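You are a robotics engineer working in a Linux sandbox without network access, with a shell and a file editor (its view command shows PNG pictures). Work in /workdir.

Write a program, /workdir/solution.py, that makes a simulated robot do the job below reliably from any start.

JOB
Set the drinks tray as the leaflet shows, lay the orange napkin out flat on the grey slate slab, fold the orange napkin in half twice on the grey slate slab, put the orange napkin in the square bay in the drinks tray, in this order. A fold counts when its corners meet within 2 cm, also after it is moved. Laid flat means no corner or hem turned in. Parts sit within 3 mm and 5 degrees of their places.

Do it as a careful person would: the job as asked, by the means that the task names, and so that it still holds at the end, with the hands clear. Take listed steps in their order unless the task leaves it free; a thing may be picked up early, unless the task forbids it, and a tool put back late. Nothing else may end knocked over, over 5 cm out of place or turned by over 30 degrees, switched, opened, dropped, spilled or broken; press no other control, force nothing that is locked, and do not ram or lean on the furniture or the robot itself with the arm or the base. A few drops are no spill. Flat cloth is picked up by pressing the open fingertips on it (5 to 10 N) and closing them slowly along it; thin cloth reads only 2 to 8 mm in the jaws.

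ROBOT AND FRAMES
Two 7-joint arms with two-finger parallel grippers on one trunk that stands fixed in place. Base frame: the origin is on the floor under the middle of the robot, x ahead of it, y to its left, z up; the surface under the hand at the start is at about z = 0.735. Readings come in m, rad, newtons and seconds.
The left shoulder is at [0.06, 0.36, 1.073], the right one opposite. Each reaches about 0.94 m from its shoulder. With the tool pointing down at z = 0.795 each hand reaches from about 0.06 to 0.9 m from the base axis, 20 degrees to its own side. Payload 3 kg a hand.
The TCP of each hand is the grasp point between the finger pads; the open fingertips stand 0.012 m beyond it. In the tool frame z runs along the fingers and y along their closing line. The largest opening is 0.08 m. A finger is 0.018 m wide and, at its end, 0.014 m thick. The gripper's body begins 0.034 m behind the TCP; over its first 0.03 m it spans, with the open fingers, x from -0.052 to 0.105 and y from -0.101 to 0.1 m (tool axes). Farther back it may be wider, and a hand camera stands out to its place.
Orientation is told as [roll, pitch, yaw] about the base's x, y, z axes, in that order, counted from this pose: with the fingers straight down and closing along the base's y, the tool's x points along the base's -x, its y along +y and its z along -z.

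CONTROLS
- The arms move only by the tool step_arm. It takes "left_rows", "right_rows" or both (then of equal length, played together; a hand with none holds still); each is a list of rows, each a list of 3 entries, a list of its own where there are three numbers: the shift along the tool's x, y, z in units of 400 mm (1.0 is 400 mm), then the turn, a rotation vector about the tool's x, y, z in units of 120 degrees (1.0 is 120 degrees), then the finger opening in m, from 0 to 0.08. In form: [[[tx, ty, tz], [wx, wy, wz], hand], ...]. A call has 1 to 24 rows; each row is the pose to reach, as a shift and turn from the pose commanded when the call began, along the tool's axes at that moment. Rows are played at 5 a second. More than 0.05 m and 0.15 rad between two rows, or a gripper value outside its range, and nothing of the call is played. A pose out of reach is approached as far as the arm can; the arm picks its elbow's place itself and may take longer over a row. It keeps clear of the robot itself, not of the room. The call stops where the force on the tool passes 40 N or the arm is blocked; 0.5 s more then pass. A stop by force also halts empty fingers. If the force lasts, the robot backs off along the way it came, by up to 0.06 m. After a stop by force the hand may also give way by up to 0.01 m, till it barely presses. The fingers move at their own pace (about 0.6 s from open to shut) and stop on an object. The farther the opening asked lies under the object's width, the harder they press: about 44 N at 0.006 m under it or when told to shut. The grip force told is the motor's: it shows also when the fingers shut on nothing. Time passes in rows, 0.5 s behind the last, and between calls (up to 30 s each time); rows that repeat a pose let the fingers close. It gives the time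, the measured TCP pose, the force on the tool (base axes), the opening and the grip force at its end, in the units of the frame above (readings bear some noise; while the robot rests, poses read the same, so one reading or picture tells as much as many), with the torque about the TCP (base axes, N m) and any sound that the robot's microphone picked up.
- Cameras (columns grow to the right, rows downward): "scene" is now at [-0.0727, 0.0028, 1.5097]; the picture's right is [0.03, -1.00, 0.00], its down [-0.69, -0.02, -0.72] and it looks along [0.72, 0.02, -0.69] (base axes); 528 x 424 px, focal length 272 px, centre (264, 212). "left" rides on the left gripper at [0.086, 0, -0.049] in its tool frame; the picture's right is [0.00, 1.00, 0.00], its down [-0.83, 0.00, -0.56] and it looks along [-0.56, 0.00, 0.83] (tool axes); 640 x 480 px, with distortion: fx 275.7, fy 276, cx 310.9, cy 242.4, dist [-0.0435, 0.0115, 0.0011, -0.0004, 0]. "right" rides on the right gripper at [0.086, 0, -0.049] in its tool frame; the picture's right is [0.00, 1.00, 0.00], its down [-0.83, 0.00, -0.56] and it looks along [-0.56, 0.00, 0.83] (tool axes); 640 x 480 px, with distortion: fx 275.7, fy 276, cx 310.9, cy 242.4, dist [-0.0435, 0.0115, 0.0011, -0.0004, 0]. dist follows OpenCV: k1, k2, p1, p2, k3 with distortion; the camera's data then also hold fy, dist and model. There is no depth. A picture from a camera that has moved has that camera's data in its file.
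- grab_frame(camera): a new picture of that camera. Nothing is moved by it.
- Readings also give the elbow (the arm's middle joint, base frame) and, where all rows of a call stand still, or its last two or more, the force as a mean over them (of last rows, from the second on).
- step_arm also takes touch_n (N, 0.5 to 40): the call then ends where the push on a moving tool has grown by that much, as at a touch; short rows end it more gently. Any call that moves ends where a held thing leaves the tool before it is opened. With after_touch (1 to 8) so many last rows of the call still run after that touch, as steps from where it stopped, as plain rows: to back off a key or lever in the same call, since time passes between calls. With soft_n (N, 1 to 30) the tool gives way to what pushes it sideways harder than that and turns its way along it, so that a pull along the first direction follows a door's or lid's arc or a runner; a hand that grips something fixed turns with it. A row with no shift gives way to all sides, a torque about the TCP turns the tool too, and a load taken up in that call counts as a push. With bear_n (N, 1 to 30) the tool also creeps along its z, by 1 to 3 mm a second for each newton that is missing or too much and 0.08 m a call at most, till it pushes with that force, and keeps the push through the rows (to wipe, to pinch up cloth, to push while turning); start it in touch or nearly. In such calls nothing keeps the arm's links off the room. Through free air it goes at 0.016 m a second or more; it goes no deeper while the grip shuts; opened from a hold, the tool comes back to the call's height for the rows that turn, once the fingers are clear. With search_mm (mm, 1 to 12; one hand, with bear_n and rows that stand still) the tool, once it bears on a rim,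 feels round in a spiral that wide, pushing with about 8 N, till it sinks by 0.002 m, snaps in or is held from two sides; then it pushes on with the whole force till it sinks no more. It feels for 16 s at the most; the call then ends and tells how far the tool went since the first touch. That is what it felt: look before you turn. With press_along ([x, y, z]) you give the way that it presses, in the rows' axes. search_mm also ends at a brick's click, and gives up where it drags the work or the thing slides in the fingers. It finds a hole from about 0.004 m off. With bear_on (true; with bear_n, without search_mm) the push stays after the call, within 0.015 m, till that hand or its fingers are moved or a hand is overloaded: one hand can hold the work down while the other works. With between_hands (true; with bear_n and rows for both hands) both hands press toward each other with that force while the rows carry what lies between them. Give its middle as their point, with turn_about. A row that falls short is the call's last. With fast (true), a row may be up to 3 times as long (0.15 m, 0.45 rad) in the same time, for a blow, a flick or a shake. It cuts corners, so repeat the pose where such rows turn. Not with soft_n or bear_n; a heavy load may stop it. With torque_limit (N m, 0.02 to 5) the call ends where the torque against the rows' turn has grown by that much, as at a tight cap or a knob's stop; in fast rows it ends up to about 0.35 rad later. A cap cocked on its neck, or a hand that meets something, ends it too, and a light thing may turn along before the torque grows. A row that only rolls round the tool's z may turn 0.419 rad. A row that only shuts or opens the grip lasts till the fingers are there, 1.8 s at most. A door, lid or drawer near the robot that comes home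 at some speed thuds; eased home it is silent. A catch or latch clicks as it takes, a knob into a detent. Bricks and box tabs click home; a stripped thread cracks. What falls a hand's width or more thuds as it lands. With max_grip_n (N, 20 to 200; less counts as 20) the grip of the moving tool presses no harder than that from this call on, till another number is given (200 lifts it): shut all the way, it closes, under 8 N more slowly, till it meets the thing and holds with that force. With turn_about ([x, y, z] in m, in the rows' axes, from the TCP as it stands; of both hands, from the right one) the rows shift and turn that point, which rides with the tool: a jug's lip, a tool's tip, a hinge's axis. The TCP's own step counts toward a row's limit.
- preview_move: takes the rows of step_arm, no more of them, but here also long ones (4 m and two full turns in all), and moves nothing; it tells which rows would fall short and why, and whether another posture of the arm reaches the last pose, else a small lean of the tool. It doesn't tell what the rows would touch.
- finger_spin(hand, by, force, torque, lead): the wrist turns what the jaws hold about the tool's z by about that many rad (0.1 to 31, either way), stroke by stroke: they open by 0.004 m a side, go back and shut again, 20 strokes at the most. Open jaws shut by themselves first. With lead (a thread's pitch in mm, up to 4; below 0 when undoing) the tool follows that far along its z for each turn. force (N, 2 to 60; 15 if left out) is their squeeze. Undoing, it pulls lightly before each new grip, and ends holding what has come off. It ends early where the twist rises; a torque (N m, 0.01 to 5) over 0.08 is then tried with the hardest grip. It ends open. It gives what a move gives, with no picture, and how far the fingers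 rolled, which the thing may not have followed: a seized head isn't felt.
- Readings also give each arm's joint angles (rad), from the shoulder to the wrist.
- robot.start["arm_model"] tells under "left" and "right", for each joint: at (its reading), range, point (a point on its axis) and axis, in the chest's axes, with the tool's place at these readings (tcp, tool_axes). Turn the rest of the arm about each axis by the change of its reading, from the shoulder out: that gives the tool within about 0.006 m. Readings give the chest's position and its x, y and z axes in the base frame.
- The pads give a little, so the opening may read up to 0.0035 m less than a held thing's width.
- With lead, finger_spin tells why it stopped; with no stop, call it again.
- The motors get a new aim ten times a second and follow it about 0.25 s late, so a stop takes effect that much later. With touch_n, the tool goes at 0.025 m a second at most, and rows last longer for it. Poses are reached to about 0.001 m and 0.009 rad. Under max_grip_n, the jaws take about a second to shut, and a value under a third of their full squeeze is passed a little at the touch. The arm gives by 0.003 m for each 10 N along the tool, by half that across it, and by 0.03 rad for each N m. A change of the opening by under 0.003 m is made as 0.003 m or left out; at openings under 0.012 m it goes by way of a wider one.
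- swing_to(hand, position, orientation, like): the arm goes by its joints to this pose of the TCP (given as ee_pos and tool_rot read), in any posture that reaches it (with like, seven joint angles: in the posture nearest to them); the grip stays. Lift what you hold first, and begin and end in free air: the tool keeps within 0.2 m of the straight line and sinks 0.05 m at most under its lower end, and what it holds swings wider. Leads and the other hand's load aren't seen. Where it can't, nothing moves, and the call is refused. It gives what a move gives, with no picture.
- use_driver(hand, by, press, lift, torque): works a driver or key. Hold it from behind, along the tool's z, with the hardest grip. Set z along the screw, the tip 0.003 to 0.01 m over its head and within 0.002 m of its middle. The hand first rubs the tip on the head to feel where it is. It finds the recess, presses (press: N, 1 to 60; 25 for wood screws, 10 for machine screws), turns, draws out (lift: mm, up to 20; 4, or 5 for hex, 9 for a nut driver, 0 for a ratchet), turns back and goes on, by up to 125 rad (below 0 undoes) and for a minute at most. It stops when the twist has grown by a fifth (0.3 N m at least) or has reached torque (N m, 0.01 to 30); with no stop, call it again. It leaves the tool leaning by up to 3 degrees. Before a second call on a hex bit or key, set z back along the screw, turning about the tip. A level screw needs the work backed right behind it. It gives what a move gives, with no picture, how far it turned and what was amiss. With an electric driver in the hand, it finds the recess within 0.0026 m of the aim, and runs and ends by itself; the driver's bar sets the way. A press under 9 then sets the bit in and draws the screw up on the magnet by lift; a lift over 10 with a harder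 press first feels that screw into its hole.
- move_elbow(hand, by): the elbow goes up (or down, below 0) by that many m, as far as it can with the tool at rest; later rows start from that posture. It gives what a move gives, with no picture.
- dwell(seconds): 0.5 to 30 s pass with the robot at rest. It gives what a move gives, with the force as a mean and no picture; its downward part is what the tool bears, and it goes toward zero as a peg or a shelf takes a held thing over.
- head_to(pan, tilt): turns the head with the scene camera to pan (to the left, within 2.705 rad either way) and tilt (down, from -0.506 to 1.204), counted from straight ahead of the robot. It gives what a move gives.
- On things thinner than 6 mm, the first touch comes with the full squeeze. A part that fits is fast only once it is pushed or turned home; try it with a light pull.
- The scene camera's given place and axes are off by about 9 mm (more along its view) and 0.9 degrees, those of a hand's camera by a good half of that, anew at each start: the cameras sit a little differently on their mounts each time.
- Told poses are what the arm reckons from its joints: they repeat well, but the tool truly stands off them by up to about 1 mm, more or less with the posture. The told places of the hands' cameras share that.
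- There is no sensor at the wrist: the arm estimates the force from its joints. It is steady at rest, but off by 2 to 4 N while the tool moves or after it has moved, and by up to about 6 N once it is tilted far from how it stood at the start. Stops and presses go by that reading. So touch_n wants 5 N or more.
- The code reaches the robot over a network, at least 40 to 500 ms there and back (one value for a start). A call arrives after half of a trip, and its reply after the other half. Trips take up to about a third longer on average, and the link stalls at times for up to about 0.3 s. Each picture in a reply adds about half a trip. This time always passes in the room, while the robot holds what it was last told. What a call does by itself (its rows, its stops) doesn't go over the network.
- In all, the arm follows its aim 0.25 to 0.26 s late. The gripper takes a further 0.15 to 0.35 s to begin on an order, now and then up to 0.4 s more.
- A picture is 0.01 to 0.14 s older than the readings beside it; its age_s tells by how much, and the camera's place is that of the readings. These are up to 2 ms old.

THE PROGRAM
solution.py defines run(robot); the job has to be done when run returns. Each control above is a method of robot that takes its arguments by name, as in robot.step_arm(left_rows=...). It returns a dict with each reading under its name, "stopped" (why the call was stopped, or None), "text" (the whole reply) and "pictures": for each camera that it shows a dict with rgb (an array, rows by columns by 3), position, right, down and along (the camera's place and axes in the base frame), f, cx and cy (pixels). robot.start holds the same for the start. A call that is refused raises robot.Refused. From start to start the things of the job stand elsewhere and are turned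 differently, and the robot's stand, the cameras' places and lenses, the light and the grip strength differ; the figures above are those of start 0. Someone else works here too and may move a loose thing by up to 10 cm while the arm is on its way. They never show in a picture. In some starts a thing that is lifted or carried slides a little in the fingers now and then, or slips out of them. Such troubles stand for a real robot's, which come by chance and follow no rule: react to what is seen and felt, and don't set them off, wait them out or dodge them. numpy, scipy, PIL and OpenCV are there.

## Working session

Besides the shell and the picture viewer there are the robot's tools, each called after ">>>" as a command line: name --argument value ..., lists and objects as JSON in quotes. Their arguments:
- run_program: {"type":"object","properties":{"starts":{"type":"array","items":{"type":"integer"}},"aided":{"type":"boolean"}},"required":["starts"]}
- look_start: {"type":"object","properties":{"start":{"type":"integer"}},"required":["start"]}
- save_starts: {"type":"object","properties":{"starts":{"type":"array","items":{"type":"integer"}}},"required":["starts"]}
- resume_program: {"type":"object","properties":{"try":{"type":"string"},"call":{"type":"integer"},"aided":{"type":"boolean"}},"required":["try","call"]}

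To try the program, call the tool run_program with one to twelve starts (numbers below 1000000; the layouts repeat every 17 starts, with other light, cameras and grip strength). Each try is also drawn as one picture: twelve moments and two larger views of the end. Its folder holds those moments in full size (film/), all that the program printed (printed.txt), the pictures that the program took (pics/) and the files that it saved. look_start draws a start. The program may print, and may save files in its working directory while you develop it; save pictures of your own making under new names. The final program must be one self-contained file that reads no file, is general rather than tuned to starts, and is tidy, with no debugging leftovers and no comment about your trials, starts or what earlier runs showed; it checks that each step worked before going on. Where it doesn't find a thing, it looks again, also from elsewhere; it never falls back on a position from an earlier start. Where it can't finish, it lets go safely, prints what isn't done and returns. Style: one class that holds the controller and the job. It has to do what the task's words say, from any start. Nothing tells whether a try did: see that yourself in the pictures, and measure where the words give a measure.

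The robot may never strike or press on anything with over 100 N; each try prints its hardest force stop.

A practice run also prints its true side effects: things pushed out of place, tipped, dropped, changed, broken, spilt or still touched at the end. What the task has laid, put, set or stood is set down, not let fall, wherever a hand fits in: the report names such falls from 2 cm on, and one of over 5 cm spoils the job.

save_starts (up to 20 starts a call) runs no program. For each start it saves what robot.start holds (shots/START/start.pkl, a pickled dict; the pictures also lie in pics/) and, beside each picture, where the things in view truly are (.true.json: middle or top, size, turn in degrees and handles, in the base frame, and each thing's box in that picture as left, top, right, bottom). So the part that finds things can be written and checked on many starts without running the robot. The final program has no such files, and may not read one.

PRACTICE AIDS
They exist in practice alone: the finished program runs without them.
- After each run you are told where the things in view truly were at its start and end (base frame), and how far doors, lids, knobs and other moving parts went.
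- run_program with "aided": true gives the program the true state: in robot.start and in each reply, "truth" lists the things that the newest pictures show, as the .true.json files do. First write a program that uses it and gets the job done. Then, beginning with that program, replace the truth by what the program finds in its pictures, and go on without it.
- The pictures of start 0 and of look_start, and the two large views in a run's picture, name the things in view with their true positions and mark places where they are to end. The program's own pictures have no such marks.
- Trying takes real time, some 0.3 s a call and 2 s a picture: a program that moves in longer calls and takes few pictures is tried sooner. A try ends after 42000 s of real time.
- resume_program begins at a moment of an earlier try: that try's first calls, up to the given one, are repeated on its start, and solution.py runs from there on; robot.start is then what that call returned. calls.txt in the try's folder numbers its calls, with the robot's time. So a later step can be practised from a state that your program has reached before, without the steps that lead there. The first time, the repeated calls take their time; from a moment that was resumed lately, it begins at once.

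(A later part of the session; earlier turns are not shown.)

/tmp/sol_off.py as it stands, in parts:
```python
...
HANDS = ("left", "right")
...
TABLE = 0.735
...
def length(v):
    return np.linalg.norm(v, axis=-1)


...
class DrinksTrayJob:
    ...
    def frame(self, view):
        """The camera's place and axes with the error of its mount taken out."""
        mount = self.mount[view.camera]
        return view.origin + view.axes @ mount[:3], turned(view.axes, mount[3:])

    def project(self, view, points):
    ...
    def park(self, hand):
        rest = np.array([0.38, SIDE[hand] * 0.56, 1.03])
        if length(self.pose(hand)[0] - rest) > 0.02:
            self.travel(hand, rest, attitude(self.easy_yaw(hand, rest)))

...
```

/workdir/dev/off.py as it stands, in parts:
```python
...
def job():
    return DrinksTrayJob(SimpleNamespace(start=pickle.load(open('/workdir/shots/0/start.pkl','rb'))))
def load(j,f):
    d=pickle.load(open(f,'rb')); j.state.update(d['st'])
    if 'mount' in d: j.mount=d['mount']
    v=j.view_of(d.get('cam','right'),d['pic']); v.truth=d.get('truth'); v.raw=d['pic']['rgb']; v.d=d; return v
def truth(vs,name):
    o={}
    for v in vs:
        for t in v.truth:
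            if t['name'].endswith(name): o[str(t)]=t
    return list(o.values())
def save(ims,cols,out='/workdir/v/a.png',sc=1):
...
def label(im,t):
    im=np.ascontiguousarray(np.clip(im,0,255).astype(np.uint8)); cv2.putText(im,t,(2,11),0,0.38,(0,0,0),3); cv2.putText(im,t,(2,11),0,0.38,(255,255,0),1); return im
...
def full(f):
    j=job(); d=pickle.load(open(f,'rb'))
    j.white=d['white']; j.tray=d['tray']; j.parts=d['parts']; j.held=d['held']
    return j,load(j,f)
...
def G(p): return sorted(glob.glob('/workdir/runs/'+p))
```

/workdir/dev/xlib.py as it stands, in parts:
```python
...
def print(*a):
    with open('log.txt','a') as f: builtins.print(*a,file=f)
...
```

View /workdir/v/a.png

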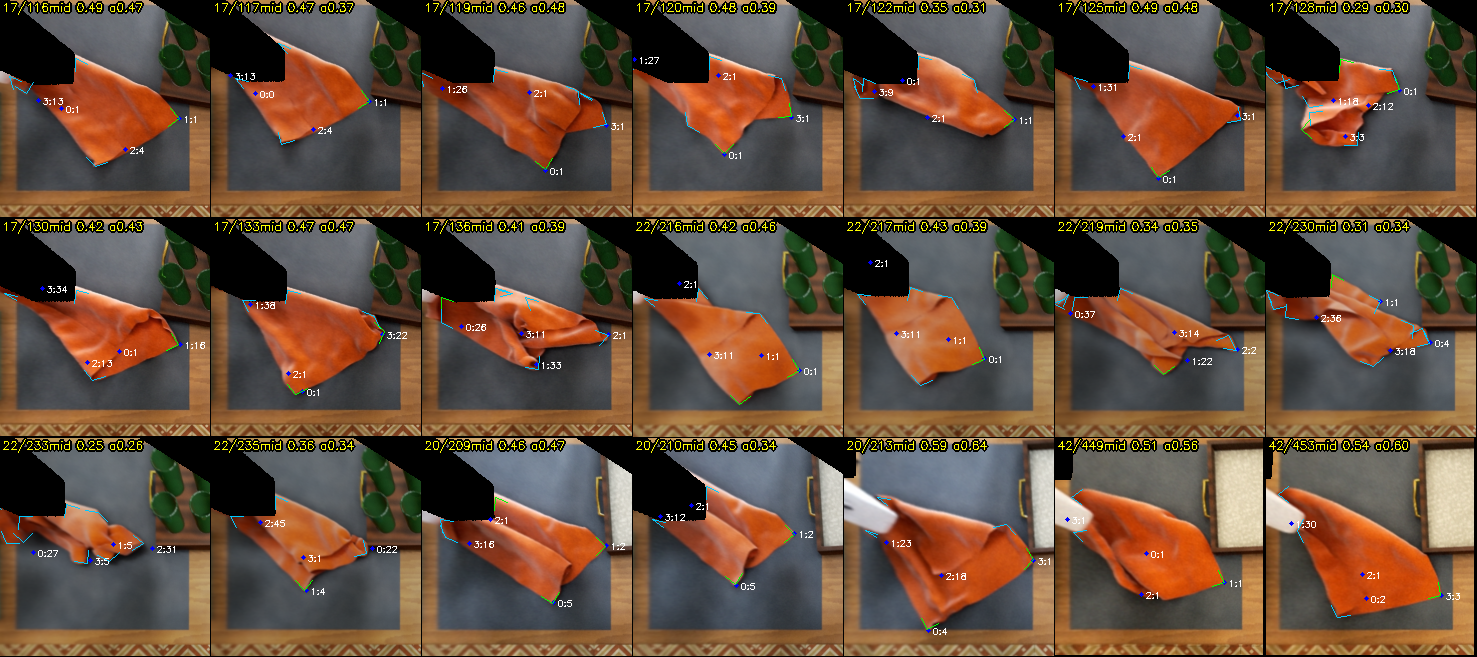

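```bash
cd /workdir && cat > /tmp/e.py <<'E'
exec(open('/workdir/dev/off.py').read())
j=job(); print(np.array(j.state['arm_model']['left']['range']).T, np.array(j.state['arm_model']['left']['axis'])[:2])
for r,ns in (('020_start42',(8,16,60,80,200,447)),('020_start20',(16,80,208)),('020_start17',(16,115,143)),('020_start22',(215,)),('019_start3',(70,110)),('019_start0',(76,109)),('019_start6',(105,141))):
    for n in ns:
        st=pickle.load(open(G(f'{r}/{n:03d}*')[0],'rb'))['st']; print(r[2:],n,np.round(st['left_joint angles'],1),np.round(st['left_elbow'],2),np.round(st['right_joint angles'],1),np.round(st['right_elbow'],2))
E
python3 /tmp/e.py; python3 dev/cv.py 6 0.6 runs/020_start22/{228,229}*.pkl runs/020_start17/{142,143}*.pkl runs/020_start36/{243,244,250,253}*.pkl runs/020_start20/{221,223,229,232}*.pkl
```

```text
[[-2.8623 -1.7279 -2.8623  0.1047 -2.8623 -0.576  -3.6477]
 [ 2.8623  1.7279  2.8623  3.0369  2.8623  3.1241  2.0769]] [[ 0.      0.     -1.    ]
 [ 0.1203  0.9927  0.    ]]
0_start42 8 [-0.6 -0.5  0.1  2.7  0.   1.  -0.8] [0.   0.31 1.39] [ 0.4  0.9  0.   1.3 -0.   0.9 -1. ] [ 0.33 -0.24  1.21]
0_start42 16 [-0.6 -0.5  0.1  2.7  0.   1.  -0.8] [0.01 0.31 1.39] [-0.   1.   0.1  1.  -0.2  0.7 -2.9] [ 0.37 -0.36  1.16]
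0_start42 60 [-0.6 -0.5  0.1  2.7  0.   1.  -0.8] [0.   0.31 1.39] [ 0.8  0.7 -0.1  1.9  0.1  0.6 -1.2] [ 0.25 -0.18  1.27]
0_start42 80 [ 0.3  1.2  0.4  0.8 -1.4  1.  -1.5] [0.36 0.25 1.12] [-0.6 -0.5  0.   2.7 -0.   1.  -0.8] [-0.   -0.32  1.39]
0_start42 200 [-2.  -0.2  2.2  2.5  0.5  0.1 -3.4] [0.16 0.28 1.37] [-1.2 -0.6  0.6  2.6  0.4  1.  -1.1] [ 0.06 -0.23  1.37]
0_start42 447 [-2.7 -1.1  2.   0.9  0.9  1.9 -0.3] [0.36 0.28 1.17] [-1.3 -0.6  0.8  2.6  0.5  1.1 -1.2] [ 0.08 -0.21  1.36]
0_start20 16 [-0.6 -0.5  0.1  2.7  0.   1.  -0.8] [0.   0.32 1.39] [ 0.1  1.1 -0.1  1.  -0.1  0.5 -2.9] [ 0.38 -0.34  1.15]
0_start20 80 [-1.2 -0.6  0.6  2.6  0.4  1.  -1.1] [0.06 0.23 1.37] [ 0.2  0.7  0.   1.6  0.   0.8 -0.7] [ 0.33 -0.31  1.25]
0_start20 208 [-0.3  1.   0.6  0.9 -0.4  1.8  0.2] [0.36 0.39 1.2 ] [-2.6  0.9  2.2  2.6 -0.7  1.2 -0.2] [-0.09 -0.52  1.31]
0_start17 16 [-0.6 -0.5  0.   2.7  0.   1.  -0.8] [0.   0.32 1.39] [ 0.1  1.  -0.   1.  -0.   1.1 -2.5] [ 0.37 -0.34  1.17]
0_start17 115 [-0.4  1.1  0.9  0.9 -0.6  1.9  0.3] [0.36 0.41 1.18] [ 0.2 -0.6 -0.7  2.6 -0.5  1.  -0.4] [-0.06 -0.44  1.37]
0_start17 143 [-0.3  1.   0.6  0.9 -0.4  1.8  0.2] [0.36 0.4  1.2 ] [ 0.1 -0.6 -0.6  2.6 -0.4  1.  -0.5] [-0.05 -0.42  1.37]
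0_start22 215 [-0.2  0.9  0.3  0.9 -0.2  1.8  0.1] [0.36 0.38 1.21] [-2.6  0.9  2.1  2.6 -0.8  1.2 -0.2] [-0.09 -0.53  1.31]
9_start3 70 [-0.1  0.9  0.3  0.9 -0.2  1.8  0.1] [0.36 0.37 1.21] [ 0.1 -0.6 -0.6  2.6 -0.4  1.  -0.5] [-0.05 -0.41  1.38]
9_start3 110 [ 0.   0.9  0.1  0.9 -0.   1.8  0.1] [0.36 0.35 1.21] [-0.3 -0.5 -0.2  2.7 -0.1  1.  -0.7] [-0.02 -0.35  1.39]
9_start0 76 [-0.   0.9  0.1  0.9 -0.   1.7  0. ] [0.36 0.36 1.21] [-0.1 -0.5 -0.5  2.7 -0.3  1.  -0.6] [-0.04 -0.39  1.38]
9_start0 109 [ 0.   0.9 -0.   0.9  0.   1.7  0. ] [0.35 0.35 1.22] [ 0.3 -0.7 -0.8  2.6 -0.6  1.1 -0.3] [-0.07 -0.46  1.35]
9_start6 105 [-0.1  0.9  0.   0.9 -0.   1.7 -0. ] [0.36 0.37 1.21] [-1.2 -0.6  0.6  2.6  0.4  1.  -1.1] [ 0.06 -0.23  1.37]
9_start6 141 [-0.3  0.9  0.5  0.9 -0.3  1.8  0.1] [0.36 0.4  1.2 ] [-1.4 -0.6  0.8  2.6  0.5  1.1 -1.2] [ 0.08 -0.21  1.36]
```

View /workdir/v/a.png

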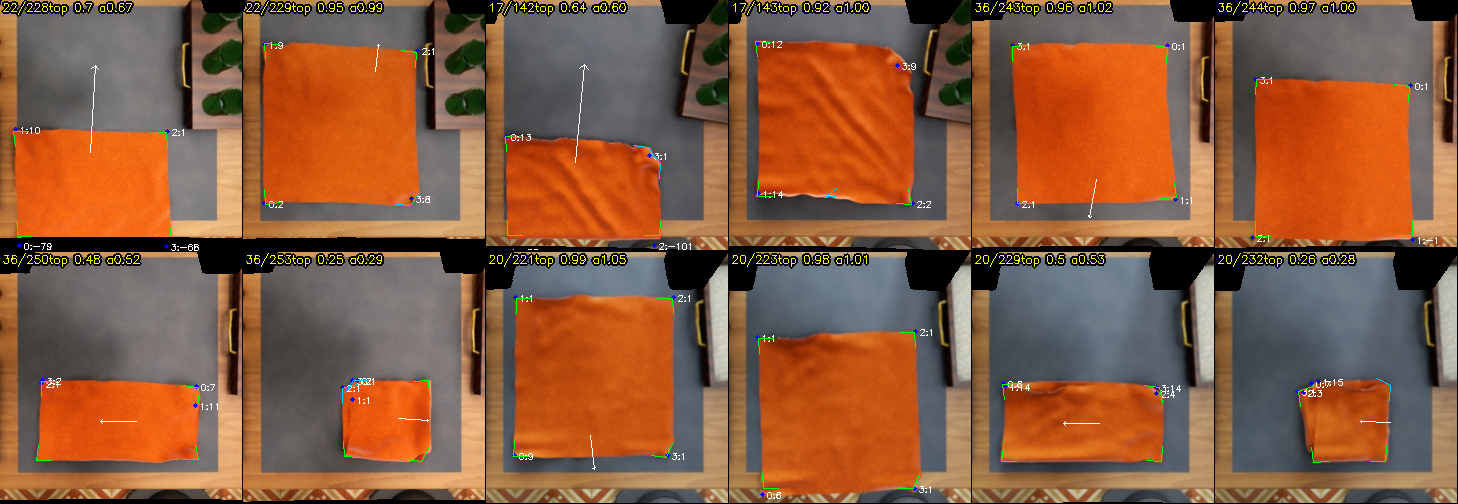

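```bash
cd /workdir
cat > dev/fl.py <<'E'
# fl.py RUN from to: hands and true corners (mm) per picture
exec(open('/workdir/dev/off.py').read())
for f in G(sys.argv[1]+'/*.pkl'):
    n=int(os.path.basename(f)[:3])
    if int(sys.argv[2])<=n<=int(sys.argv[3]):
        d=pickle.load(open(f,'rb')); st=d['st']; T=[t for t in d['truth'] or [] if 'napkin' in t['name']]
        mm=lambda p:','.join(str(int(round(x))) for x in (np.array(p)-[0,0,TABLE])*1e3)
        print(os.path.basename(f)[:-4],d['cam'][0],*[h[0].upper()+mm(st[h+'_ee_pos'])+f"/{st[h+'_width']*1e3:.0f}" for h in HANDS if st[h+'_ee_pos'][0]>0.4],'|',*[mm(c) for c in (T[0]['own_corners'] if T else [])])
E
python3 dev/fl.py 020_start36 244 257; python3 dev/fl.py 020_start20 223 236; cat > /tmp/e.py <<'E'
exec(open('/workdir/dev/off.py').read())
ims=[]
for s,ns in ((36,(247,248,250,251,253,256)),(20,(226,227,229,230,232,235))):
  for n in ns:
    j,v=full(G(f'020_start{s}/{n:03d}*.pkl')[0]); T=truth([v],'napkin')[0]; c=j.project(v,np.array(T['centre'])); d=length(np.array(T['centre'])-j.frame(v)[0])
    if d<0.2: im=cv2.resize(v.raw[:400],(480,300),interpolation=cv2.INTER_AREA)
    else: k=1.8 if n in(250,229) else 2.2*d/0.33; im=cv2.getRectSubPix(cv2.resize(v.raw,None,fx=k,fy=k,interpolation=cv2.INTER_CUBIC),(480,300),tuple((c*k).tolist()))
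    ims.append(label(im,f'{s}/{n}'))
save(ims,3)
E
python3 /tmp/e.py
```

```text
244top l L749,264,252/80 | 765,134,1 508,130,-1 511,396,1 775,391,1
245low r L644,471,161/44 R640,154,99/44 | 765,134,1 508,130,-1 511,396,1 775,391,1
246low l L643,372,100/44 R640,155,14/2 | 742,122,1 530,124,1 509,391,1 775,381,1
247study l L642,365,35/2 R639,154,39/2 | 737,123,1 532,129,1 530,396,1 755,384,1
248study r L642,365,35/2 R639,154,39/2 | 737,123,1 532,129,1 530,396,1 755,384,1
249study s L643,366,165/2 R638,154,165/2 | 651,129,52 663,139,45 637,390,32 645,386,33
250top l L750,263,252/80 | 683,132,7 651,134,11 689,390,1 694,389,2
251study l L623,262,36/2 | 689,162,7 664,153,16 688,370,1 692,361,2
252study s L625,263,160/2 | 686,260,40 665,252,26 678,277,25 689,277,43
253top l L750,262,252/80 | 693,269,1 661,277,1 682,294,1 694,276,2
254study s R632,214,152/3 | 686,209,42 639,213,43 651,232,33 664,233,49
255study r R632,214,152/3 | 686,210,42 639,214,43 651,233,33 664,234,49
256bay r R765,-171,170/80 | 817,-278,9 839,-241,9 839,-242,13 827,-252,13
223top l L751,327,251/80 | 504,451,6 765,459,1 775,197,1 514,198,1
224low r L638,534,159/44 R643,220,101/44 | 504,451,6 765,459,1 775,197,1 514,198,1
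225low l L639,434,100/44 R644,218,15/2 | 502,440,8 766,452,1 758,187,1 536,186,1
226study l L639,424,36/11 R642,218,40/2 | 526,448,8 743,457,1 756,194,1 536,192,1
227study r L639,424,36/11 R642,218,40/2 | 526,448,8 743,456,1 756,194,1 536,192,1
228study s L639,424,165/11 R642,219,165/2 | 642,452,35 654,448,44 613,198,63 623,199,48
229top l L749,327,252/80 | 688,454,6 683,451,14 672,199,4 681,199,14
230study l L621,324,35/2 | 686,420,7 683,414,15 677,216,5 679,212,14
231study s L621,325,161/2 | 682,332,35 682,348,49 667,317,20 671,310,18
232top l L750,326,252/80 | 689,347,7 692,335,15 673,360,3 675,369,1
233study s L624,279,156/4 | 673,298,41 663,311,59 676,281,24 678,280,22
234study l L624,279,156/4 | 673,297,41 662,313,60 676,282,24 678,281,22
235bay l L768,12,171/80 | 857,0,17 841,-3,24 864,-18,14 875,-4,9
```

View /workdir/v/a.png

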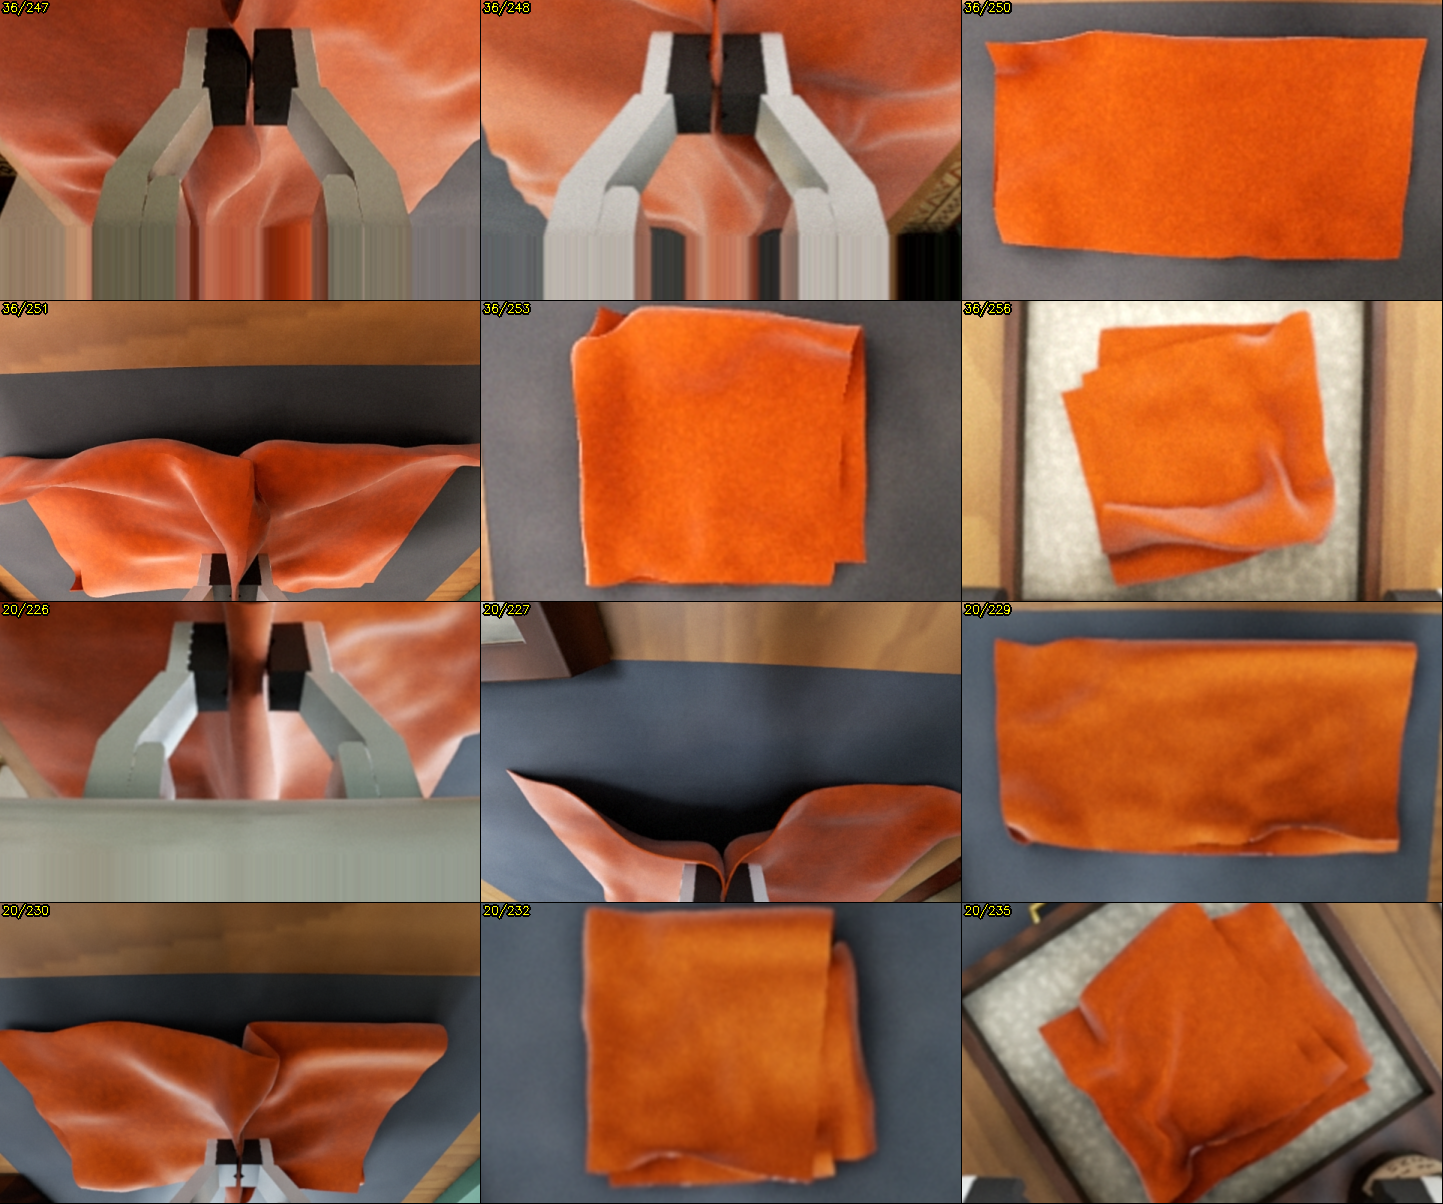

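```bash
cd /workdir && wc -l dev/*.py && ls runs | tail -20
```

```text
    30 dev/base0.py
     4 dev/crop.py
    25 dev/cv.py
     8 dev/fl.py
    21 dev/lint.py
    17 dev/lp.py
    13 dev/ls.py
    38 dev/mock.py
    16 dev/mont.py
    52 dev/off.py
   158 dev/p0_head.py
    78 dev/p1_motion.py
   100 dev/p2_camera.py
   102 dev/p3_trayvision.py
   245 dev/p4_partvision.py
   121 dev/p5_plan.py
   346 dev/p6_tray.py
    90 dev/p7_clothvision.py
   347 dev/p8_cloth.py
    49 dev/t_ba.py
    19 dev/t_cal.py
    10 dev/t_det.py
    52 dev/t_prof.py
    19 dev/x1.py
     7 dev/x10.py
     9 dev/x11.py
    11 dev/x2.py
     7 dev/x3.py
    18 dev/x4.py
    27 dev/x5.py
    15 dev/x6.py
    31 dev/x7.py
     6 dev/x8.py
     8 dev/x9.py
   161 dev/xc.py
    68 dev/xlib.py
    58 dev/xp.py
  2386 total
017_start3
017_start6
018_start0
018_start1
018_start12
018_start3
018_start6
019_start0
019_start1
019_start12
019_start3
019_start6
020_start15
020_start17
020_start20
020_start22
020_start23
020_start29
020_start36
020_start42
```

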